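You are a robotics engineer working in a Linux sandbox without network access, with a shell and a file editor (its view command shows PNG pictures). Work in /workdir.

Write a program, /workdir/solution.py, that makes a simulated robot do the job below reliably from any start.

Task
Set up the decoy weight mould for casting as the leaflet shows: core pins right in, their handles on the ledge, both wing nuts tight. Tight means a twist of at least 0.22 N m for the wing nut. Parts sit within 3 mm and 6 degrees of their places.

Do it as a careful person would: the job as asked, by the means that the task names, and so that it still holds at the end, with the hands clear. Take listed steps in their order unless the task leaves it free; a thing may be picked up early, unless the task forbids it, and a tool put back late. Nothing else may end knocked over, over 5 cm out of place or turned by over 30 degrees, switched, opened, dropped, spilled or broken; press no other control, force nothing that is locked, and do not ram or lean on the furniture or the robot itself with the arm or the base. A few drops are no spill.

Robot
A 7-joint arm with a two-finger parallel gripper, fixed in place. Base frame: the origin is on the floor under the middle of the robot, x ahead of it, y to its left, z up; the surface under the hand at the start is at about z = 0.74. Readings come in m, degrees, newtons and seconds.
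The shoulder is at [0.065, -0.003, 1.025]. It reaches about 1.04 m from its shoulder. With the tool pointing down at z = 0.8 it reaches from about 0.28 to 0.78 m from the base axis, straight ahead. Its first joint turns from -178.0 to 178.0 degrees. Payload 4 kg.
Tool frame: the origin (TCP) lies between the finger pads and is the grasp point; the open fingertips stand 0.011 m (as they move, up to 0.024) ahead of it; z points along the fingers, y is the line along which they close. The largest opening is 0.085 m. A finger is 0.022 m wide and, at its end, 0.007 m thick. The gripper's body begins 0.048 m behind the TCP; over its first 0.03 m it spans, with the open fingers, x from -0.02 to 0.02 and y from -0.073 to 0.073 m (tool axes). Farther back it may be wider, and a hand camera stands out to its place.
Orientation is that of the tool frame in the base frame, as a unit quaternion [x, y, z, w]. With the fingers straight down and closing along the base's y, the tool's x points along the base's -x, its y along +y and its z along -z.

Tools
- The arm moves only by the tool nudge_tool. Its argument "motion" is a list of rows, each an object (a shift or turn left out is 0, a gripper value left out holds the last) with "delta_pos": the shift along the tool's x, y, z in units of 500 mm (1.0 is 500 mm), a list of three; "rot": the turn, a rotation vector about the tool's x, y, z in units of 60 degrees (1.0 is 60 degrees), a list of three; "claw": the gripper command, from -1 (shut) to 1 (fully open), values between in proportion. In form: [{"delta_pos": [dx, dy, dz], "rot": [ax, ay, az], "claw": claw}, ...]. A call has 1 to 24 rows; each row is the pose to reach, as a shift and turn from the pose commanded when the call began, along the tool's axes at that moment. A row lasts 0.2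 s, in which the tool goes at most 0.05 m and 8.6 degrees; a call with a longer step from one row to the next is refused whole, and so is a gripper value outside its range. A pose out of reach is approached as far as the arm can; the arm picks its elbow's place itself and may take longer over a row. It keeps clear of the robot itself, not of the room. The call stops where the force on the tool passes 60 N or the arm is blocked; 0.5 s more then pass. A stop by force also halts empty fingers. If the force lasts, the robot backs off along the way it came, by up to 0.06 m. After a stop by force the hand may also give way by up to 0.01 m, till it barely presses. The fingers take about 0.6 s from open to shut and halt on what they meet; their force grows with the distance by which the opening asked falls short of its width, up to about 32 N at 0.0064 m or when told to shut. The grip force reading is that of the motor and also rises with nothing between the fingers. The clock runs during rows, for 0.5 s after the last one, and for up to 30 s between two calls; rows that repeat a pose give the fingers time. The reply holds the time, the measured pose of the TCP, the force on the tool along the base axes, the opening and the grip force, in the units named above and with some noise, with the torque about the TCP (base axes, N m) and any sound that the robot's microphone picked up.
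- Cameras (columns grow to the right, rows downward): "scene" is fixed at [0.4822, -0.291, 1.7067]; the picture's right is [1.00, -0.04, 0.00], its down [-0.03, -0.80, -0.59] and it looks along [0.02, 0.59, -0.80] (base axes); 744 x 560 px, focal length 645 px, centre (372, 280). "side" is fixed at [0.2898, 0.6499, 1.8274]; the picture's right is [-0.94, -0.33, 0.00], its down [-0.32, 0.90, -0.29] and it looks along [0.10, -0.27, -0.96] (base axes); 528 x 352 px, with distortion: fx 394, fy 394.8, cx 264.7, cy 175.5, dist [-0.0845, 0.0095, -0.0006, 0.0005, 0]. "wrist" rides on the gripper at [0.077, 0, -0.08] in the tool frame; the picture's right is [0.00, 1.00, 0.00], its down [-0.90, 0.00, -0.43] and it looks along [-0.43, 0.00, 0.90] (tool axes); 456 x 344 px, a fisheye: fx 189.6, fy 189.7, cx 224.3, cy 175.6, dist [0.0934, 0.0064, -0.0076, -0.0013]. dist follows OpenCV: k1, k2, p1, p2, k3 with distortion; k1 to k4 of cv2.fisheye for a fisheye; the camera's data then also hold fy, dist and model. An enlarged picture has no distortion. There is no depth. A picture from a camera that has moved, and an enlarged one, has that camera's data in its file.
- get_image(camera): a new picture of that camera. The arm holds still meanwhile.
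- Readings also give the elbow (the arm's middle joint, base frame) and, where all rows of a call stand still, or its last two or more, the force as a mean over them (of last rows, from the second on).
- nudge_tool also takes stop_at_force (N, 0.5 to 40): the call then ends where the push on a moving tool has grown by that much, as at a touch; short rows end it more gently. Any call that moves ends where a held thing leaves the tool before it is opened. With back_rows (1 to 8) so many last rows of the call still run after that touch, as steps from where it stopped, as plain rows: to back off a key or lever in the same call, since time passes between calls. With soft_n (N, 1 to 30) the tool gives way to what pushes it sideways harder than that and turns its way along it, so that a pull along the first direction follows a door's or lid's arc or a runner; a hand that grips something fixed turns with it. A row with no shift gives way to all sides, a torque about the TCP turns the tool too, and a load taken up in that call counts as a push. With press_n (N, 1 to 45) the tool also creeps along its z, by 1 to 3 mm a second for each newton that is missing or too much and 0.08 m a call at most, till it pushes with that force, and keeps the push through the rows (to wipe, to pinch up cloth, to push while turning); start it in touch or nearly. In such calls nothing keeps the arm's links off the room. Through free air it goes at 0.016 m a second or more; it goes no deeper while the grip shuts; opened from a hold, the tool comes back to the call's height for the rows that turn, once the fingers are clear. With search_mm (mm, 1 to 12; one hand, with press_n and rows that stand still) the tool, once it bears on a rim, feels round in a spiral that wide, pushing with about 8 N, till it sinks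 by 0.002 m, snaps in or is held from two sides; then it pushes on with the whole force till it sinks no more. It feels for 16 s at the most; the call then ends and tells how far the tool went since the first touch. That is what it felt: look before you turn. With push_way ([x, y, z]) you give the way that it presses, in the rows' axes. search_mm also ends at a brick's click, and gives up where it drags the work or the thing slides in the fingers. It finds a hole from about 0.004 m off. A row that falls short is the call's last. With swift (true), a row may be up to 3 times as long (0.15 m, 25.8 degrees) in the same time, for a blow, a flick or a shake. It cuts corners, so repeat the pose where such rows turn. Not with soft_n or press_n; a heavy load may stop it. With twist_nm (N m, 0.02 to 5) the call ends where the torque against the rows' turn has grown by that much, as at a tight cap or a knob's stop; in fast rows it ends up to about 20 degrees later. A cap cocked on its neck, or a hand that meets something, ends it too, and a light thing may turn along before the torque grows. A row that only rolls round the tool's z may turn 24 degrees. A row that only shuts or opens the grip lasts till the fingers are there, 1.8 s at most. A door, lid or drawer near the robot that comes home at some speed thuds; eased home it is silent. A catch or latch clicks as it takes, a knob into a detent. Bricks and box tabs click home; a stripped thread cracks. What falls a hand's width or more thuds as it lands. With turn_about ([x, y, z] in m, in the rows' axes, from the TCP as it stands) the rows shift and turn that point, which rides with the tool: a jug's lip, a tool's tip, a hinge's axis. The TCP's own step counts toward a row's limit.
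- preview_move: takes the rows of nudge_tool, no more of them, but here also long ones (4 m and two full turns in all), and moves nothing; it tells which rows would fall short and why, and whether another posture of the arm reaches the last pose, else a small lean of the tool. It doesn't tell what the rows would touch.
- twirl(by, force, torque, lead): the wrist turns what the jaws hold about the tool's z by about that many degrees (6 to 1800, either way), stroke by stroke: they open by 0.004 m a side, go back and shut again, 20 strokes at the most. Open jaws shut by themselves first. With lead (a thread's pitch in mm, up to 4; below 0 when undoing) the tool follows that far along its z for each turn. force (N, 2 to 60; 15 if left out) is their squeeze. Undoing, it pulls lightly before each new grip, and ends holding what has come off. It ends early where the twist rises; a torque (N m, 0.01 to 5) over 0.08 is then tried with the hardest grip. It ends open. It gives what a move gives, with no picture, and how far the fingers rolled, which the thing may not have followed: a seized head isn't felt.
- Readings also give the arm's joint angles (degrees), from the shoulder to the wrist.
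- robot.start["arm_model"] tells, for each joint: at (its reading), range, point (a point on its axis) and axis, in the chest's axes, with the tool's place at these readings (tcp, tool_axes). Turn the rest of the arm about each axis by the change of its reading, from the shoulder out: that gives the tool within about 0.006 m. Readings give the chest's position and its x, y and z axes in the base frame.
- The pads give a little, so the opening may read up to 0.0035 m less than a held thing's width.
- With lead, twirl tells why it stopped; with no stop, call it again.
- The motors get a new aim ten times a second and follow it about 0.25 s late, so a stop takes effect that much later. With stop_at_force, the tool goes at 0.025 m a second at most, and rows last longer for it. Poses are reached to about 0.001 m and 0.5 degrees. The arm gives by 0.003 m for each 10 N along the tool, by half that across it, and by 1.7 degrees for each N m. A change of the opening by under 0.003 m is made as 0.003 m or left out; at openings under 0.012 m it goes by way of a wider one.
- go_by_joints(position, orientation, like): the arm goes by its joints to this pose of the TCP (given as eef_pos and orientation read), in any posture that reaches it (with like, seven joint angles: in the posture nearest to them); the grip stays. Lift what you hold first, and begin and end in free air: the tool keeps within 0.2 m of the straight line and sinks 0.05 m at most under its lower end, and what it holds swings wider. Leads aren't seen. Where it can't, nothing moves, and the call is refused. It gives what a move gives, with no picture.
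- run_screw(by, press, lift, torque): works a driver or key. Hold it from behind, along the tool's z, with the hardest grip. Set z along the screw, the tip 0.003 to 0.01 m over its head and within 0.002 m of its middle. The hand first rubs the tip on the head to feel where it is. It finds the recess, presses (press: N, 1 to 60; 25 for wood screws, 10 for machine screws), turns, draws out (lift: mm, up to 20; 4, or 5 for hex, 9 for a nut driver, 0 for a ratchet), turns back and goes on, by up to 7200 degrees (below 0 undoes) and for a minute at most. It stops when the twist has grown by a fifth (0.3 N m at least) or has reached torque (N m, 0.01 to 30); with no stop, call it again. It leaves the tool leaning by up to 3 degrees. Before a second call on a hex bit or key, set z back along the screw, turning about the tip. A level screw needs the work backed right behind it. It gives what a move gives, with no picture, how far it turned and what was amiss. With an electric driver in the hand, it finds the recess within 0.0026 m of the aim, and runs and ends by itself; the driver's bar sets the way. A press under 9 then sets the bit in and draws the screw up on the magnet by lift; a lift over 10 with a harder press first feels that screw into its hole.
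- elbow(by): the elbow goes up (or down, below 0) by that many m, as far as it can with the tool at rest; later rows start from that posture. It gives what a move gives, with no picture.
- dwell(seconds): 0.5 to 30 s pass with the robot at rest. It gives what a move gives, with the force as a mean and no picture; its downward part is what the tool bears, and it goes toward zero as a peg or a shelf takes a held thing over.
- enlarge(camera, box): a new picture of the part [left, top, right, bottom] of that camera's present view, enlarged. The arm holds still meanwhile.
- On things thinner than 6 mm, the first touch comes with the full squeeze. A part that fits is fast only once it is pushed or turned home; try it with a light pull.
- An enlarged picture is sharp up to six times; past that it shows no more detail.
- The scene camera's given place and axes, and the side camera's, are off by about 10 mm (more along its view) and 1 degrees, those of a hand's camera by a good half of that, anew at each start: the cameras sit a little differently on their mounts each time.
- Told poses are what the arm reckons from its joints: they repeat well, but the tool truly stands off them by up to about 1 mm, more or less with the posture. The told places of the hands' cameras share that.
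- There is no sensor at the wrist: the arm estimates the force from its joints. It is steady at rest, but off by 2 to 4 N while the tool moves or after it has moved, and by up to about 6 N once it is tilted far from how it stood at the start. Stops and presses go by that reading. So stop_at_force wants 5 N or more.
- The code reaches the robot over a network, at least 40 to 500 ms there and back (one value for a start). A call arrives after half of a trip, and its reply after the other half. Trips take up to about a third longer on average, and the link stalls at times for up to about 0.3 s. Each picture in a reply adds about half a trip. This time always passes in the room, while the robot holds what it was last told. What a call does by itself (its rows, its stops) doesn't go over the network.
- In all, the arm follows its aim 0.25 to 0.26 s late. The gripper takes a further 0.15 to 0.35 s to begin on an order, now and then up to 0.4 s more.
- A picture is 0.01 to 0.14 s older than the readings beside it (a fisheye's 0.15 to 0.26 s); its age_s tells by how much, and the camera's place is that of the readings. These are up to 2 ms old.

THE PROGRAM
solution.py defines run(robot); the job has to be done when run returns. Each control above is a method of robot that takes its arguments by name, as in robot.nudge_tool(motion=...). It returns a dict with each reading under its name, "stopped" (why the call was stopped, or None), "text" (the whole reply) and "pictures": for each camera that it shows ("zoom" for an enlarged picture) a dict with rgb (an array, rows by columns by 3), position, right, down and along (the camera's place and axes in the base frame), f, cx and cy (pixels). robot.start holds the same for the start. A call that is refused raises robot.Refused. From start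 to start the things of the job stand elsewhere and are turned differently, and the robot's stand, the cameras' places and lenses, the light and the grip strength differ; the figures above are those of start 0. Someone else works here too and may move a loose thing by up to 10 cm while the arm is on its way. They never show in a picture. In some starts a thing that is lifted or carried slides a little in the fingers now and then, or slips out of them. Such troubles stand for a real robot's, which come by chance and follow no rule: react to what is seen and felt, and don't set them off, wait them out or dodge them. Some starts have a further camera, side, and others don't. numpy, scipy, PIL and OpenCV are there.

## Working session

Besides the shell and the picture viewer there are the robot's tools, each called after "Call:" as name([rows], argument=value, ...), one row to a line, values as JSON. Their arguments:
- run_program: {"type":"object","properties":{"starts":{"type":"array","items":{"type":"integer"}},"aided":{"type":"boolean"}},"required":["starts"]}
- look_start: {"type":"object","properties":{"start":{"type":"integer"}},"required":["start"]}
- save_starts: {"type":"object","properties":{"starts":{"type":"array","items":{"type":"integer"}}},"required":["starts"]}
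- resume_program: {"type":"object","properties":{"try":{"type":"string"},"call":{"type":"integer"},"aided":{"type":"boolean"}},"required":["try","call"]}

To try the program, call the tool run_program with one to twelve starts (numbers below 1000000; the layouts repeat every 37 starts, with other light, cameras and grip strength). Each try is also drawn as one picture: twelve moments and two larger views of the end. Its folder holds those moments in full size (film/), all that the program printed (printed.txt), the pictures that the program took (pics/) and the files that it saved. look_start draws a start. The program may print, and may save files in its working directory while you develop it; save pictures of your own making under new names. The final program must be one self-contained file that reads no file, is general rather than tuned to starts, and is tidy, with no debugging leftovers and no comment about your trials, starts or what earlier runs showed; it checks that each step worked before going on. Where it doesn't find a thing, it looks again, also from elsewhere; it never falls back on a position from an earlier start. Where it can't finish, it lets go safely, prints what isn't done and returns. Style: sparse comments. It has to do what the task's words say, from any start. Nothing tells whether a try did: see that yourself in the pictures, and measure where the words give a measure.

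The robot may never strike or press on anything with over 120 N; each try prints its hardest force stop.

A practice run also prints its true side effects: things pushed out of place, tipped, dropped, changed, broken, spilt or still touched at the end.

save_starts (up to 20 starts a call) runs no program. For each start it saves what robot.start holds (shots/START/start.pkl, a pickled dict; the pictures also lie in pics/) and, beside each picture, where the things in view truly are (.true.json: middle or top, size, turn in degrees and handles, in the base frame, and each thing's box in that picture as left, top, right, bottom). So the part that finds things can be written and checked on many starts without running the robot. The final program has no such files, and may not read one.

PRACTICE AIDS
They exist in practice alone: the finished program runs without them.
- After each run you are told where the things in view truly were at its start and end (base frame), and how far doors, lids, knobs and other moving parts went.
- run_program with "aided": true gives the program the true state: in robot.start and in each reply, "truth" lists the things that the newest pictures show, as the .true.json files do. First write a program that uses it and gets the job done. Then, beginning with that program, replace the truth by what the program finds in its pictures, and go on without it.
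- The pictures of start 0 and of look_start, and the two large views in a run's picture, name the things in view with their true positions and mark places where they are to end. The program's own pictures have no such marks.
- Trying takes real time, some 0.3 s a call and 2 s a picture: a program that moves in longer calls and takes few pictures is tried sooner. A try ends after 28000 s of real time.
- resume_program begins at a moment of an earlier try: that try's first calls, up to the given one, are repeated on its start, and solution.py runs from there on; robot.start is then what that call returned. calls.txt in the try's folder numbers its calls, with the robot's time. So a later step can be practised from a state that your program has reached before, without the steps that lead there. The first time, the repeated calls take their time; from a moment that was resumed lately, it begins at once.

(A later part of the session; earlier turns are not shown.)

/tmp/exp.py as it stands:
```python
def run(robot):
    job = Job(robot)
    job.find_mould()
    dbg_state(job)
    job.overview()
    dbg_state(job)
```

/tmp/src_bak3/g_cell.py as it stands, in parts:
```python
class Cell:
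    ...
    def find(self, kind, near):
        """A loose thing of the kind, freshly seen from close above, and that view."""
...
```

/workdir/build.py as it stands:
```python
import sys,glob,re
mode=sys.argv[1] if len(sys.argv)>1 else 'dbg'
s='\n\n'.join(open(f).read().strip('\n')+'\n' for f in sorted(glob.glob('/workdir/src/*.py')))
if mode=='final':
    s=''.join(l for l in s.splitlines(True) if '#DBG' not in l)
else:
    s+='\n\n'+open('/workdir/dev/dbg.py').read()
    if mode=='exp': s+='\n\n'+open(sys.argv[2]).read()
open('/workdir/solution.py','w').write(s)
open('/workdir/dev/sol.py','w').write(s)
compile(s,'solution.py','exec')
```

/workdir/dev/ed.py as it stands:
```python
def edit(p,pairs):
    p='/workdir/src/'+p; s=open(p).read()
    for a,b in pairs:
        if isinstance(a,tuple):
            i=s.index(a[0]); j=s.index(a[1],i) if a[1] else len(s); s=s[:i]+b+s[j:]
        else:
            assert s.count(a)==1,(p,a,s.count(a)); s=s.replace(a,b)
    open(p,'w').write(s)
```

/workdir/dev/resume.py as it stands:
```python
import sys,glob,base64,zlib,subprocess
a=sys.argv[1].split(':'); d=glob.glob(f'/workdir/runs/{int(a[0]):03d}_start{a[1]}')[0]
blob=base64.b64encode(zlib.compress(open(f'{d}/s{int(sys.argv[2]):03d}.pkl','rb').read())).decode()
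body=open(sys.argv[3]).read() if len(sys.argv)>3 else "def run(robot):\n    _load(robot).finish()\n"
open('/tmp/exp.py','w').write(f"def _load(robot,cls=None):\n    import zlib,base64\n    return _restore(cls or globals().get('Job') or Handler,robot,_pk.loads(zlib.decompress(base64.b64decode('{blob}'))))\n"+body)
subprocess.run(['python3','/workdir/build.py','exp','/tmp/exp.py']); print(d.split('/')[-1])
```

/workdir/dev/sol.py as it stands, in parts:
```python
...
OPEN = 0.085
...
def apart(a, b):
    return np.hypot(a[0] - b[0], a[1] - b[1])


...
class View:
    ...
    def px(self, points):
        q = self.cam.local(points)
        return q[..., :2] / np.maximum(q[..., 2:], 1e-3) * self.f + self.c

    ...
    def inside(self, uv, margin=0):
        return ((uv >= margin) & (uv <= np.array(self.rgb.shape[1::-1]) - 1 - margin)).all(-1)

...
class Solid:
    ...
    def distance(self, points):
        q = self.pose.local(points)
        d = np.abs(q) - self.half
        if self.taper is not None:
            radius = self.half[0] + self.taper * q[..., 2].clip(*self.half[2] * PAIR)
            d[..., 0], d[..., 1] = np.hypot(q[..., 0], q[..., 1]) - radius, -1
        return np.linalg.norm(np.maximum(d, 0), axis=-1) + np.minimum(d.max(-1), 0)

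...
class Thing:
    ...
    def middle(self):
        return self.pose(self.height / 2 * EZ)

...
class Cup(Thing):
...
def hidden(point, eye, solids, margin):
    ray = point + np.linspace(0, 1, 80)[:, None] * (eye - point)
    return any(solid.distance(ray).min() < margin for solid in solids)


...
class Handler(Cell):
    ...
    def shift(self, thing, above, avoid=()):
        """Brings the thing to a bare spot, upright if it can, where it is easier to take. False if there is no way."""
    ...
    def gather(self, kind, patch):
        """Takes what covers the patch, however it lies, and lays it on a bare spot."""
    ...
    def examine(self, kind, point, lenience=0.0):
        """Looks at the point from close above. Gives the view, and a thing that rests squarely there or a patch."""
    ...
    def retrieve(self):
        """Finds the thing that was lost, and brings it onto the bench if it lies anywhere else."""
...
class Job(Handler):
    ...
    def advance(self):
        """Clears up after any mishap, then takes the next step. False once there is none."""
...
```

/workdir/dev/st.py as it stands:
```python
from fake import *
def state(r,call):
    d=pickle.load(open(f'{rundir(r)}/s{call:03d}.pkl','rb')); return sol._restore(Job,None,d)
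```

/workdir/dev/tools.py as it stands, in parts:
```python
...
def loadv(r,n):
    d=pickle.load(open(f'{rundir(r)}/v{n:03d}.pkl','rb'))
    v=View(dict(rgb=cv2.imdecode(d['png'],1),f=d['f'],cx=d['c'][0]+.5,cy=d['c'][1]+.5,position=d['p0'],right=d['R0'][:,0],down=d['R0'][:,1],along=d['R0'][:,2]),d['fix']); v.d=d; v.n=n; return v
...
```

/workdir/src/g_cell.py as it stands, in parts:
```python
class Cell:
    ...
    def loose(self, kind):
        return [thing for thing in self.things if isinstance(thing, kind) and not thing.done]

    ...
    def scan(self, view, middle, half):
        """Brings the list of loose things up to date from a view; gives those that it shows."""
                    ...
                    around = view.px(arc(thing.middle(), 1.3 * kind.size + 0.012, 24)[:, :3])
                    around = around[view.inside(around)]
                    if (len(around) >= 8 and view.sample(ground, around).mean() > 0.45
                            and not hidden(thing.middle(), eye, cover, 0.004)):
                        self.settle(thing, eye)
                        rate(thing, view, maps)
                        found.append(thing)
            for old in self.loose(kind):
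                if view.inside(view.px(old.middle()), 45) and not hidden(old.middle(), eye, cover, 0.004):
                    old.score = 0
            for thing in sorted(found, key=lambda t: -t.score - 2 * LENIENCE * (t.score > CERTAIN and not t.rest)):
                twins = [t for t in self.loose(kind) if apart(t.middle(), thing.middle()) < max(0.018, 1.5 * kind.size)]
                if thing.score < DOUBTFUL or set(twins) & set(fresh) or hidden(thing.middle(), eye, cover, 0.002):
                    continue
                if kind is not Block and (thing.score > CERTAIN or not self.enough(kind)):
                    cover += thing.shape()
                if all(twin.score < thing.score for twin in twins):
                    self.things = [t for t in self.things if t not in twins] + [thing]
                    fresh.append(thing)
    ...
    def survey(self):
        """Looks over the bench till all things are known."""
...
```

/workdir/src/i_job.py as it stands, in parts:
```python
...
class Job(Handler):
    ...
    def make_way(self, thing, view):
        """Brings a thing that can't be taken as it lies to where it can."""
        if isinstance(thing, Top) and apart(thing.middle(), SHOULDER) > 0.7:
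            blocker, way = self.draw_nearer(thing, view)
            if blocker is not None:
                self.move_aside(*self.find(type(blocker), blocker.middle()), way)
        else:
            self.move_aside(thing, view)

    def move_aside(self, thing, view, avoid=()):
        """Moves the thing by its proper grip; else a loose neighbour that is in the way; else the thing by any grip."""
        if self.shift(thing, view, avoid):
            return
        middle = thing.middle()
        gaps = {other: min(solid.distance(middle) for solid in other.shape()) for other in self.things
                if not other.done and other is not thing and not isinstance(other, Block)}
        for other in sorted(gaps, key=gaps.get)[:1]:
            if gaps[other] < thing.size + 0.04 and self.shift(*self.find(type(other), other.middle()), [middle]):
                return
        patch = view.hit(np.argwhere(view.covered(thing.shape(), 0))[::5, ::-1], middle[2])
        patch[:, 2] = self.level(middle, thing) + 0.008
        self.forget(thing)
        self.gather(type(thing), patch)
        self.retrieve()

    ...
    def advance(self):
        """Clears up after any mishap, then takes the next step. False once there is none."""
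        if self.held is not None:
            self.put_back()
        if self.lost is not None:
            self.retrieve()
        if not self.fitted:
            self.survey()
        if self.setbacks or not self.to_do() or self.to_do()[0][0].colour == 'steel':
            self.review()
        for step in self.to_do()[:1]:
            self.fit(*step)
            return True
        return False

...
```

Call:
run_program(starts=[36,73], aided=true)

```text
start 36: the program ran to its end; ended at 334 s after 170 calls; force stops 0; side effects: mould cup0 is still touched; picture: runs/057_start36/film.png
truly, at the start (base frame, m): guide pin middle [0.198, 0.576, 0.756], turned -146.0 degrees; guide pin middle [0.339, 0.535, 0.76], turned -55.0 degrees; core pin middle [0.158, 0.517, 0.748], turned -51.0 degrees; pouring cup middle [0.429, 0.449, 0.755], turned -47.0 degrees; core pin middle [0.237, 0.473, 0.748], turned -29.0 degrees; pouring cup middle [0.109, 0.531, 0.755], turned -29.0 degrees; core pin middle [0.295, 0.378, 0.748], turned -20.0 degrees; pouring cup middle [0.204, 0.665, 0.755], turned 47.0 degrees; core pin middle [0.408, 0.331, 0.748], turned -137.0 degrees; pouring cup middle [0.407, 0.265, 0.755], turned 78.0 degrees; mould top middle [0.889, 0.193, 0.751], turned -27.0 degrees; brass collar middle [0.556, 0.066, 0.744], turned 160.0 degrees; brass collar middle [0.593, 0.015, 0.744], turned 95.0 degrees; wing nut middle [0.456, 0.2, 0.75], turned -45.0 degrees; wing nut middle [0.71, 0.11, 0.75], turned 0.0 degrees; pin block middle [0.329, 0.588, 0.746], turned -55.0 degrees
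truly, at the end (base frame, m): guide pin middle [0.577, 0.295, 0.766], turned 169.0 degrees; guide pin middle [0.497, 0.413, 0.766], turned -86.0 degrees; core pin middle [0.158, 0.517, 0.748], turned -51.0 degrees; pouring cup middle [0.3, 0.481, 0.755], turned -11.0 degrees; core pin middle [0.237, 0.473, 0.748], turned -29.0 degrees; pouring cup middle [0.109, 0.531, 0.755], turned -29.0 degrees; core pin middle [0.295, 0.378, 0.748], turned -20.0 degrees; pouring cup middle [0.204, 0.665, 0.755], turned 47.0 degrees; core pin middle [0.408, 0.331, 0.748], turned -137.0 degrees; pouring cup middle [0.511, 0.21, 0.755], turned 73.0 degrees; mould top middle [0.889, 0.193, 0.751], turned -27.0 degrees; brass collar middle [0.556, 0.066, 0.744], turned 160.0 degrees; brass collar middle [0.593, 0.015, 0.744], turned 95.0 degrees; wing nut middle [0.456, 0.2, 0.75], turned -45.0 degrees; wing nut middle [0.71, 0.11, 0.75], turned 0.0 degrees; pin block middle [0.329, 0.588, 0.746], turned -55.0 degrees
Stopped debug budget used up

start 73: the program ran to its end; ended at 342 s after 170 calls; force stops 0; side effects: none; picture: runs/057_start73/film.png
truly, at the start (base frame, m): guide pin middle [0.198, 0.576, 0.756], turned -146.0 degrees; guide pin middle [0.339, 0.535, 0.76], turned -55.0 degrees; core pin middle [0.158, 0.517, 0.748], turned -51.0 degrees; pouring cup middle [0.429, 0.449, 0.755], turned -47.0 degrees; core pin middle [0.237, 0.473, 0.748], turned -29.0 degrees; pouring cup middle [0.109, 0.531, 0.755], turned -29.0 degrees; core pin middle [0.295, 0.378, 0.748], turned -20.0 degrees; pouring cup middle [0.204, 0.665, 0.755], turned 47.0 degrees; core pin middle [0.408, 0.331, 0.748], turned -137.0 degrees; pouring cup middle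 [0.407, 0.265, 0.755], turned 78.0 degrees; mould top middle [0.889, 0.193, 0.751], turned -27.0 degrees; brass collar middle [0.556, 0.066, 0.744], turned 160.0 degrees; brass collar middle [0.593, 0.015, 0.744], turned 95.0 degrees; wing nut middle [0.456, 0.2, 0.75], turned -45.0 degrees; wing nut middle [0.71, 0.11, 0.75], turned 0.0 degrees; pin block middle [0.329, 0.588, 0.746], turned -55.0 degrees
truly, at the end (base frame, m): guide pin middle [0.577, 0.295, 0.766], turned 169.0 degrees; guide pin middle [0.498, 0.413, 0.766], turned -85.0 degrees; core pin middle [0.558, 0.307, 0.766], turned -45.0 degrees; pouring cup middle [0.429, 0.449, 0.755], turned -47.0 degrees; core pin middle [0.535, 0.33, 0.766], turned -46.0 degrees; pouring cup middle [0.109, 0.531, 0.755], turned -29.0 degrees; core pin middle [0.513, 0.353, 0.766], turned -46.0 degrees; pouring cup middle [0.204, 0.665, 0.755], turned 47.0 degrees; core pin middle [0.491, 0.376, 0.766], turned -46.0 degrees; pouring cup middle [0.407, 0.265, 0.755], turned 78.0 degrees; mould top middle [0.889, 0.193, 0.751], turned -27.0 degrees; brass collar middle [0.556, 0.066, 0.744], turned 160.0 degrees; brass collar middle [0.593, 0.015, 0.744], turned 95.0 degrees; wing nut middle [0.456, 0.2, 0.75], turned -45.0 degrees; wing nut middle [0.71, 0.11, 0.75], turned 0.0 degrees; decoy weight mould leaflet middle [0.683, 0.512, 0.873], turned -40.0 degrees
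Stopped debug budget used up
```

```bash
cd /workdir; grep -E "scan|patch|gather|TROUBLE|gripped|plan|standoff" runs/057_start36/say.txt | grep -v "scan [0-9]* \[\]" | cut -c1-330 | sed -n '14,70p'; ls runs/057_start36/s*.pkl
```

```text
[c46 t104 r111] gripped 0.0096 off [-0.03,-0.29,0.1]
[c61 t126 r140] scan 25 [('guide pin', 0, [1.0, 0.56], [0.9, -0.8, -0.3])]
[c61 t126 r140] plan guide pin lean 0 slack 0.018 cost 0.7532
[c63 t130 r143] standoff 26 guide pin snap 0.537 both [-0.62,-0.11,-0.41,0.,0.,0.] 0.4688 ('truth', [-0.9, 0.8, 0.3], -146.0, 0)
[c66 t135 r147] gripped 0.01 off [0.28,0.37,0.1]
[c79 t162 r178] scan 30 [('core pin', 0, [1.0, 0.77], [0.5, -1.0, -0.3])]
[c81 t169 r186] scan 31 [('pouring cup', 0, [0.99, 0.84], [0.6, -1.5, -0.3])]
[c81 t169 r186] plan pouring cup lean 0 slack 0.018 cost 0.177
[c83 t172 r188] standoff 32 pouring cup snap 0.7011 both [0.01,0.14,0.32,0.,0.,0.] 0.7331 ('truth', [-0.6, 1.5, 0.3], 78.0, 0)
[c86 t177 r191] gripped 0.026 off [0.51,0.08,0.31]
[c94 t190 r206] scan 33 [('core pin', 0, [1.0, 0.82], [0.7, -1.4, -0.3])]
[c96 t196 r215] scan 34 [('pouring cup', 0, [0.99, 0.91], [0.5, -0.6, -0.3])]
[c96 t196 r215] plan pouring cup lean 0 slack 0.018 cost 0.451
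[c98 t201 r219] standoff 35 pouring cup snap 0.7599 both [0.13,-0.39,-0.02,0.,0.,0.] 0.7263 ('truth', [-0.5, 0.6, 0.3], -47.0, 0)
[c101 t206 r223] gripped 0.0244 off [0.19,-1.03,-0.42]
[c108 t218 r238] scan 36 [('core pin', 0, [1.0, 0.78], [0.7, -1.0, -0.3])]
[c110 t224 r245] scan 37 [('pouring cup', 0, [0.98, 0.8], [21.1, 61.1, -0.3])]
[c110 t224 r246] plan pouring cup lean 0 slack 0.018 cost 0.3459
[c112 t227 r248] standoff 38 pouring cup snap 0 both [-0.09,-0.09,-0.6,0.,0.,0.] 0.3836 ('truth', [-70.1, -57.1, 0.3], -26.0, 0)
[c114 t230 r251] scan 39 [('core pin', 0, [1.0, 0.79], [0.9, -1.3, -0.3])]
[c118 t238 r265] scan 41 [('pin block', 0, [0.95, 0.95], [0.9, -0.3, 0.2]), ('pouring cup', 0, [0.87, 0.52], [-48.9, 3.4, -0.3])]
[c120 t244 r272] scan 42 [('pouring cup', 0, [0.98, 0.88], [-48.6, 3.1, -0.3])]
[c120 t244 r272] plan pouring cup lean 0 slack 0.018 cost 0.235
[c122 t248 r275] standoff 43 pouring cup snap 0.6101 both [0.02,0.08,0.72,0.,0.,0.] 0.7627 ('truth', [-0.4, 0.9, 0.3], -26.0, 0)
[c125 t253 r279] gripped 0.026 off [0.49,-0.01,-0.07]
[c132 t265 r293] scan 44 [('core pin', 0, [1.0, 0.74], [0.7, -0.9, -0.3])]
[c134 t271 r302] scan 45 [('core pin', 0, [1.0, 0.71], [0.5, -1.2, -0.3]), ('pouring cup', 0, [1.0, 0.82], [-129.4, 31.0, -0.3])]
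[c134 t271 r302] plan pouring cup lean 0 slack 0.018 cost 0.1746
[c136 t275 r305] standoff 46 pouring cup snap 0.7046 both [-0.06,0.03,-0.19,0.,0.,0.] 0.7039 ('truth', [-0.6, 1.0, 0.3], -22.0, 0)
[c139 t280 r308] gripped 0.026 off [0.52,0.21,-0.37]
[c146 t290 r318] scan 47 [('core pin', 0, [1.0, 0.85], [0.5, -1.3, -0.3])]
[c148 t296 r326] scan 48 [('core pin', 0, [1.0, 0.66], [0.8, -1.2, -0.3]), ('pouring cup', 0, [1.0, 0.83], [-128.7, 31.0, -0.3])]
[c148 t296 r326] plan pouring cup lean 0 slack 0.018 cost 0.1746
[c150 t300 r329] standoff 49 pouring cup snap 0.6409 both [-0.07,0.16,0.53,0.,0.,0.] 0.7249 ('truth', [-0.3, 1.0, 0.3], -19.0, 0)
[c153 t304 r332] gripped 0.0256 off [0.48,0.54,-0.26]
[c160 t315 r343] scan 50 [('core pin', 0, [1.0, 0.75], [0.7, -1.1, -0.3])]
[c162 t321 r351] scan 51 [('core pin', 0, [1.0, 0.7], [0.8, -0.9, -0.3]), ('pouring cup', 0, [1.0, 0.85], [-129.4, 30.7, -0.3])]
[c162 t321 r352] plan pouring cup lean 0 slack 0.018 cost 0.1746
[c164 t324 r354] standoff 52 pouring cup snap 0.6934 both [-0.13,0.11,0.24,0.,0.,0.] 0.7011 ('truth', [-0.6, 1.3, 0.3], -15.0, 0)
[c167 t329 r357] gripped 0.0252 off [0.38,-0.42,-0.25]
runs/057_start36/s016.pkl
runs/057_start36/s049.pkl
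runs/057_start36/s056.pkl
runs/057_start36/s070.pkl
runs/057_start36/s077.pkl
```

```bash
cd /workdir; python3 build.py; cd dev; python3 - <<'E'
from st import *
j=state('57:36',77)
for t in j.things: print(t.name,t.rest,round(float(t.score),2),t.middle().round(3),t.done)
E
grep -E "scan" ../runs/057_start36/say.txt | cut -c1-400 | head -16
```

```text
 0 0.0 [0.538 0.353 0.766] True
 0 0.0 [0.614 0.44  0.74 ] True
pouring cup 1 1.41 [0.396 0.351 0.751] False
pouring cup 0 1.57 [0.429 0.448 0.755] False
core pin 0 1.65 [0.286 0.351 0.748] False
core pin 0 1.74 [0.39  0.35  0.748] False
pouring cup 0 1.7 [0.408 0.264 0.755] False
brass collar 0 1.82 [0.557 0.065 0.744] False
wing nut 0 1.7 [0.457 0.199 0.75 ] False
wing nut 0 1.82 [0.71  0.109 0.75 ] False
mould top 0 1.85 [0.89  0.192 0.751] False
brass collar 0 1.82 [0.594 0.014 0.744] False
core pin 0 1.73 [0.137 0.498 0.748] False
core pin 0 1.65 [0.224 0.447 0.748] False
pouring cup 0 1.75 [0.205 0.663 0.755] False
pouring cup 0 1.67 [0.109 0.53  0.755] False
pin block 0 1.75 [0.33  0.587 0.746] False
guide pin 0 1.64 [0.498 0.412 0.766] True
guide pin 0 1.56 [0.577 0.293 0.766] True
[c18 t33 r33] scan 7 [('pouring cup', 0, [0.85, 0.62], [0.5, -0.4, -0.3]), ('pouring cup', 1, [0.79, 0.62], [-10.7, 86.1, -3.6])]
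[c20 t40 r40] scan 8 [('pin block', 0, [1.0, 0.93], [0.6, -0.2, 0.2]), ('pouring cup', 0, [0.85, 0.72], [0.2, -0.9, -0.3]), ('wing nut', 2, [0.75, 0.43], [-205.0, 292.4, -3.3]), ('guide pin', 0, [1.0, 0.6], [0.6, -1.1, -0.8]), ('guide pin', 0, [0.7, 0.46], [66.9, -122.5, -4.3])]
[c22 t46 r49] scan 9 [('core pin', 0, [1.0, 0.7], [0.8, -1.5, -0.3]), ('core pin', 0, [1.0, 0.65], [0.9, -1.5, -0.3])]
[c24 t52 r57] scan 10 [('core pin', 0, [1.0, 0.74], [1.2, -0.9, -0.3]), ('pouring cup', 0, [0.99, 0.71], [0.7, -1.3, -0.3]), ('pouring cup', 2, [0.66, 0.56], [-116.0, 83.2, -3.6]), ('wing nut', 0, [1.0, 0.75], [-0.0, -1.4, -0.3])]
[c26 t58 r63] scan 11 [('brass collar', 0, [1.0, 0.82], [0.9, -0.9, -0.3]), ('brass collar', 0, [1.0, 0.8], [0.3, -0.9, -0.3]), ('wing nut', 0, [1.0, 0.7], [0.7, -0.7, -0.3]), ('wing nut', 0, [0.9, 0.8], [1.4, -1.1, -0.3])]
[c28 t63 r69] scan 12 [('mould top', 0, [0.85, 0.88], [0.7, -2.1, -0.3]), ('wing nut', 0, [1.0, 0.82], [0.3, -0.7, -0.3])]
[c30 t67 r74] scan 13 [('mould top', 0, [1.0, 0.86], [1.1, -0.9, -0.3])]
[c32 t71 r79] scan 14 [('brass collar', 0, [1.0, 0.82], [1.5, -0.6, -0.3])]
[c35 t80 r87] scan 15 [('pin block', 0, [0.95, 0.99], [-0.3, -1.3, 0.2]), ('pouring cup', 0, [0.98, 0.59], [0.4, -1.5, -0.3]), ('guide pin', 0, [0.98, 0.71], [0.1, -0.9, -0.3])]
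[c37 t85 r96] scan 16 [('core pin', 0, [1.0, 0.73], [0.4, -1.4, -0.3]), ('core pin', 0, [1.0, 0.65], [0.4, -2.1, -0.3]), ('pouring cup', 0, [1.0, 0.75], [0.7, -2.0, -0.3]), ('pouring cup', 0, [1.0, 0.67], [-0.1, -0.9, -0.3]), ('guide pin', 0, [1.0, 0.51], [0.5, -1.1, -0.3])]
[c41 t96 r105] scan 18 [('pin block', 0, [0.83, 0.92], [0.6, -0.9, 0.2]), ('guide pin', 0, [1.0, 0.64], [1.0, -1.8, -0.8])]
[c61 t126 r140] scan 25 [('guide pin', 0, [1.0, 0.56], [0.9, -0.8, -0.3])]
[c79 t162 r178] scan 30 [('core pin', 0, [1.0, 0.77], [0.5, -1.0, -0.3])]
[c81 t169 r186] scan 31 [('pouring cup', 0, [0.99, 0.84], [0.6, -1.5, -0.3])]
[c94 t190 r206] scan 33 [('core pin', 0, [1.0, 0.82], [0.7, -1.4, -0.3])]
[c96 t196 r215] scan 34 [('pouring cup', 0, [0.99, 0.91], [0.5, -0.6, -0.3])]
```

```bash
cd /workdir/dev; python3 - <<'E'
from ed import *
edit('g_cell.py',[
('''                if view.inside(view.px(old.middle()), 45) and not hidden(old.middle(), eye, cover, 0.004):
                    old.score = 0
''','''                open_to_view = view.inside(view.px(old.middle()), 45) and not hidden(old.middle(), eye, cover, 0.004)
                if open_to_view or min(solid.distance(old.middle()) for solid in cover) < 0.002:
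                    old.score = 0
'''),
])
edit('i_job.py',[
('''            if blocker is not None:
                self.move_aside(*self.find(type(blocker), blocker.middle()), way)
        else:
            self.move_aside(thing, view)
''','''            found = blocker and self.recheck(blocker)
            if found:
                self.move_aside(*found, way)
        else:
            self.move_aside(thing, view)

    def recheck(self, other):
        """A thing that is in the way, freshly seen, and that view; None if it is gone or has been cleared away."""
        view, thing, patch = self.examine(type(other), other.middle(), 0.06)
        if patch is not None:
            self.gather(type(other), patch)
            self.retrieve()
        return thing and (thing, view)
'''),
('''            if gaps[other] < thing.size + 0.04 and self.shift(*self.find(type(other), other.middle()), [middle]):
                return
''','''            if gaps[other] < thing.size + 0.04:
                found = self.recheck(other)
                if not found or self.shift(*found, [middle]):
                    return
'''),
('''        if not self.fitted:
            self.survey()
''','''        if self.setbacks == 3:
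            self.things = [thing for thing in self.things if thing.done]
        if self.setbacks == 3 or not self.fitted:
            self.survey()
'''),
])
E
sed -n '/def make_way/,/def fetch/p' ../src/i_job.py; sed -n '/def advance/,/def finish/p' ../src/i_job.py; cd ..; python3 build.py; cd dev; python3 - <<'E'
from st import *
sol._err=lambda c,t:0
class A: width=OPEN
j=state('57:36',77); j.arm=A
v=loadv('57:36',30); j.scan(v,np.array([.39,.35,.748]),.075)
for t in j.loose(Cup)+j.loose(Core): print(t.name,t.rest,round(float(t.score),2),t.middle().round(3))
E
```

```text
    def make_way(self, thing, view):
        """Brings a thing that can't be taken as it lies to where it can."""
        if isinstance(thing, Top) and apart(thing.middle(), SHOULDER) > 0.7:
            blocker, way = self.draw_nearer(thing, view)
            found = blocker and self.recheck(blocker)
            if found:
                self.move_aside(*found, way)
        else:
            self.move_aside(thing, view)

    def recheck(self, other):
        """A thing that is in the way, freshly seen, and that view; None if it is gone or has been cleared away."""
        view, thing, patch = self.examine(type(other), other.middle(), 0.06)
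        if patch is not None:
            self.gather(type(other), patch)
            self.retrieve()
        return thing and (thing, view)

    def move_aside(self, thing, view, avoid=()):
        """Moves the thing by its proper grip; else a loose neighbour that is in the way; else the thing by any grip."""
        if self.shift(thing, view, avoid):
            return
        middle = thing.middle()
        gaps = {other: min(solid.distance(middle) for solid in other.shape()) for other in self.things
                if not other.done and other is not thing and not isinstance(other, Block)}
        for other in sorted(gaps, key=gaps.get)[:1]:
            if gaps[other] < thing.size + 0.04:
                found = self.recheck(other)
                if not found or self.shift(*found, [middle]):
                    return
        patch = view.hit(np.argwhere(view.covered(thing.shape(), 0))[::5, ::-1], middle[2])
        patch[:, 2] = self.level(middle, thing) + 0.008
        self.forget(thing)
        self.gather(type(thing), patch)
        self.retrieve()

    def fetch(self, kind, goals, near):
    def advance(self):
        """Clears up after any mishap, then takes the next step. False once there is none."""
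        if self.held is not None:
            self.put_back()
        if self.lost is not None:
            self.retrieve()
        if self.setbacks == 3:
            self.things = [thing for thing in self.things if thing.done]
        if self.setbacks == 3 or not self.fitted:
            self.survey()
        if self.setbacks or not self.to_do() or self.to_do()[0][0].colour == 'steel':
            self.review()
        for step in self.to_do()[:1]:
            self.fit(*step)
            return True
        return False

    def finish(self):
pouring cup 0 1.57 [0.429 0.448 0.755]
pouring cup 0 1.7 [0.408 0.264 0.755]
pouring cup 0 1.75 [0.205 0.663 0.755]
pouring cup 0 1.67 [0.109 0.53  0.755]
core pin 0 1.65 [0.286 0.351 0.748]
core pin 0 1.73 [0.137 0.498 0.748]
core pin 0 1.65 [0.224 0.447 0.748]
core pin 0 1.79 [0.39  0.35  0.748]
```

```bash
cd /workdir/dev; cat > /tmp/e1.py <<'E'
def run(robot):
    job = _load(robot)
    ghost = [t for t in job.loose(Cup) if t.rest][0]
    twin = Cup(ghost.pose, 1, 1.41)
    print('ghost', job.recheck(ghost), len(job.loose(Cup)))
    real = min(job.loose(Cup), key=lambda t: apart(t.middle(), [0.408, 0.264, 0]))
    found = job.recheck(real)
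    print('real', found and found[0].middle().round(3), len(job.loose(Cup)))
    job.things.append(twin)
    job.advance()
    print('fitted', [(k.name, i) for k, i in job.fitted], len(job.loose(Cup)))
    job.setbacks = 3
    job.advance()
    print('fitted', [(k.name, i) for k, i in job.fitted], [(t.name, t.rest, round(float(t.score), 2)) for t in job.things if not t.done])
E
python3 resume.py 57:36 77 /tmp/e1.py
```

```text
057_start36
```

Call:
resume_program(try="057_start36", call=77, aided=true)

```text
start 36: the program ran to its end; ended at 286 s after 64 calls; force stops 0; side effects: none; picture: runs/058_start36/film.png
truly, at the start (base frame, m): guide pin middle [0.198, 0.576, 0.756], turned -146.0 degrees; guide pin middle [0.339, 0.535, 0.76], turned -55.0 degrees; core pin middle [0.158, 0.517, 0.748], turned -51.0 degrees; pouring cup middle [0.429, 0.449, 0.755], turned -47.0 degrees; core pin middle [0.237, 0.473, 0.748], turned -29.0 degrees; pouring cup middle [0.109, 0.531, 0.755], turned -29.0 degrees; core pin middle [0.295, 0.378, 0.748], turned -20.0 degrees; pouring cup middle [0.204, 0.665, 0.755], turned 47.0 degrees; core pin middle [0.408, 0.331, 0.748], turned -137.0 degrees; pouring cup middle [0.407, 0.265, 0.755], turned 78.0 degrees; mould top middle [0.889, 0.193, 0.751], turned -27.0 degrees; brass collar middle [0.556, 0.066, 0.744], turned 160.0 degrees; brass collar middle [0.593, 0.015, 0.744], turned 95.0 degrees; wing nut middle [0.456, 0.2, 0.75], turned -45.0 degrees; wing nut middle [0.71, 0.11, 0.75], turned 0.0 degrees; pin block middle [0.329, 0.588, 0.746], turned -55.0 degrees
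truly, at the end (base frame, m): guide pin middle [0.577, 0.295, 0.766], turned 169.0 degrees; guide pin middle [0.497, 0.413, 0.766], turned -86.0 degrees; core pin middle [0.158, 0.517, 0.748], turned -51.0 degrees; pouring cup middle [0.429, 0.449, 0.755], turned -47.0 degrees; core pin middle [0.237, 0.473, 0.748], turned -29.0 degrees; pouring cup middle [0.109, 0.531, 0.755], turned -29.0 degrees; core pin middle [0.514, 0.353, 0.766], turned -45.0 degrees; pouring cup middle [0.204, 0.665, 0.755], turned 47.0 degrees; core pin middle [0.49, 0.375, 0.766], turned -46.0 degrees; pouring cup middle [0.407, 0.265, 0.755], turned 78.0 degrees; mould top middle [0.889, 0.193, 0.751], turned -27.0 degrees; brass collar middle [0.556, 0.066, 0.744], turned 160.0 degrees; brass collar middle [0.593, 0.015, 0.744], turned 95.0 degrees; wing nut middle [0.456, 0.2, 0.75], turned -45.0 degrees; wing nut middle [0.71, 0.11, 0.75], turned 0.0 degrees; decoy weight mould leaflet middle [0.683, 0.512, 0.873], turned -40.0 degrees
ghost None 4
real [0.407 0.263 0.755] 4
fitted [('guide pin', 0), ('guide pin', 1), ('core pin', 0)] 4
fitted [('guide pin', 0), ('guide pin', 1), ('core pin', 0), ('core pin', 1)] [('pouring cup', 0, 1.6), ('pouring cup', 0, 1.73), ('brass collar', 0, 1.87), ('brass collar', 0, 1.85), ('wing nut', 0, 1.75), ('wing nut', 0, 1.79), ('mould top', 0, 1.83), ('pin block', 0, 1.87), ('core pin', 0, 1.83), ('core pin', 0, 1.73), ('pouring cup', 0, 1.8), ('pouring cup', 0, 1.66)]
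```

```bash
cd /workdir; cp -r src /tmp/src_bak14; python3 build.py; cat dev/sum.sh
```

```text
#!/bin/bash
# usage: sum.sh RUN  -- troubles and oddities of each start of a run
for d in /workdir/runs/$(printf %03d $1)_start*; do echo "== $(basename $d) $(tail -1 $d/say.txt | cut -d']' -f1)] $(tail -1 $d/printed.txt | cut -c1-120)"
grep -E "TROUBLE|draw|stopped in|thud|crack|lean -?[1-9]|twist.* [3-6]$" $d/say.txt | grep -v "force on the tool changed" | sed -E 's/ t[0-9]+ r[0-9]+\]/]/; s/ to \[[^]]*\]//; s/ T \[[^]]*\]//; s/ q \[[^]]*\]//' | cut -c1-${W:-150} | head -${N:-25}; done
```

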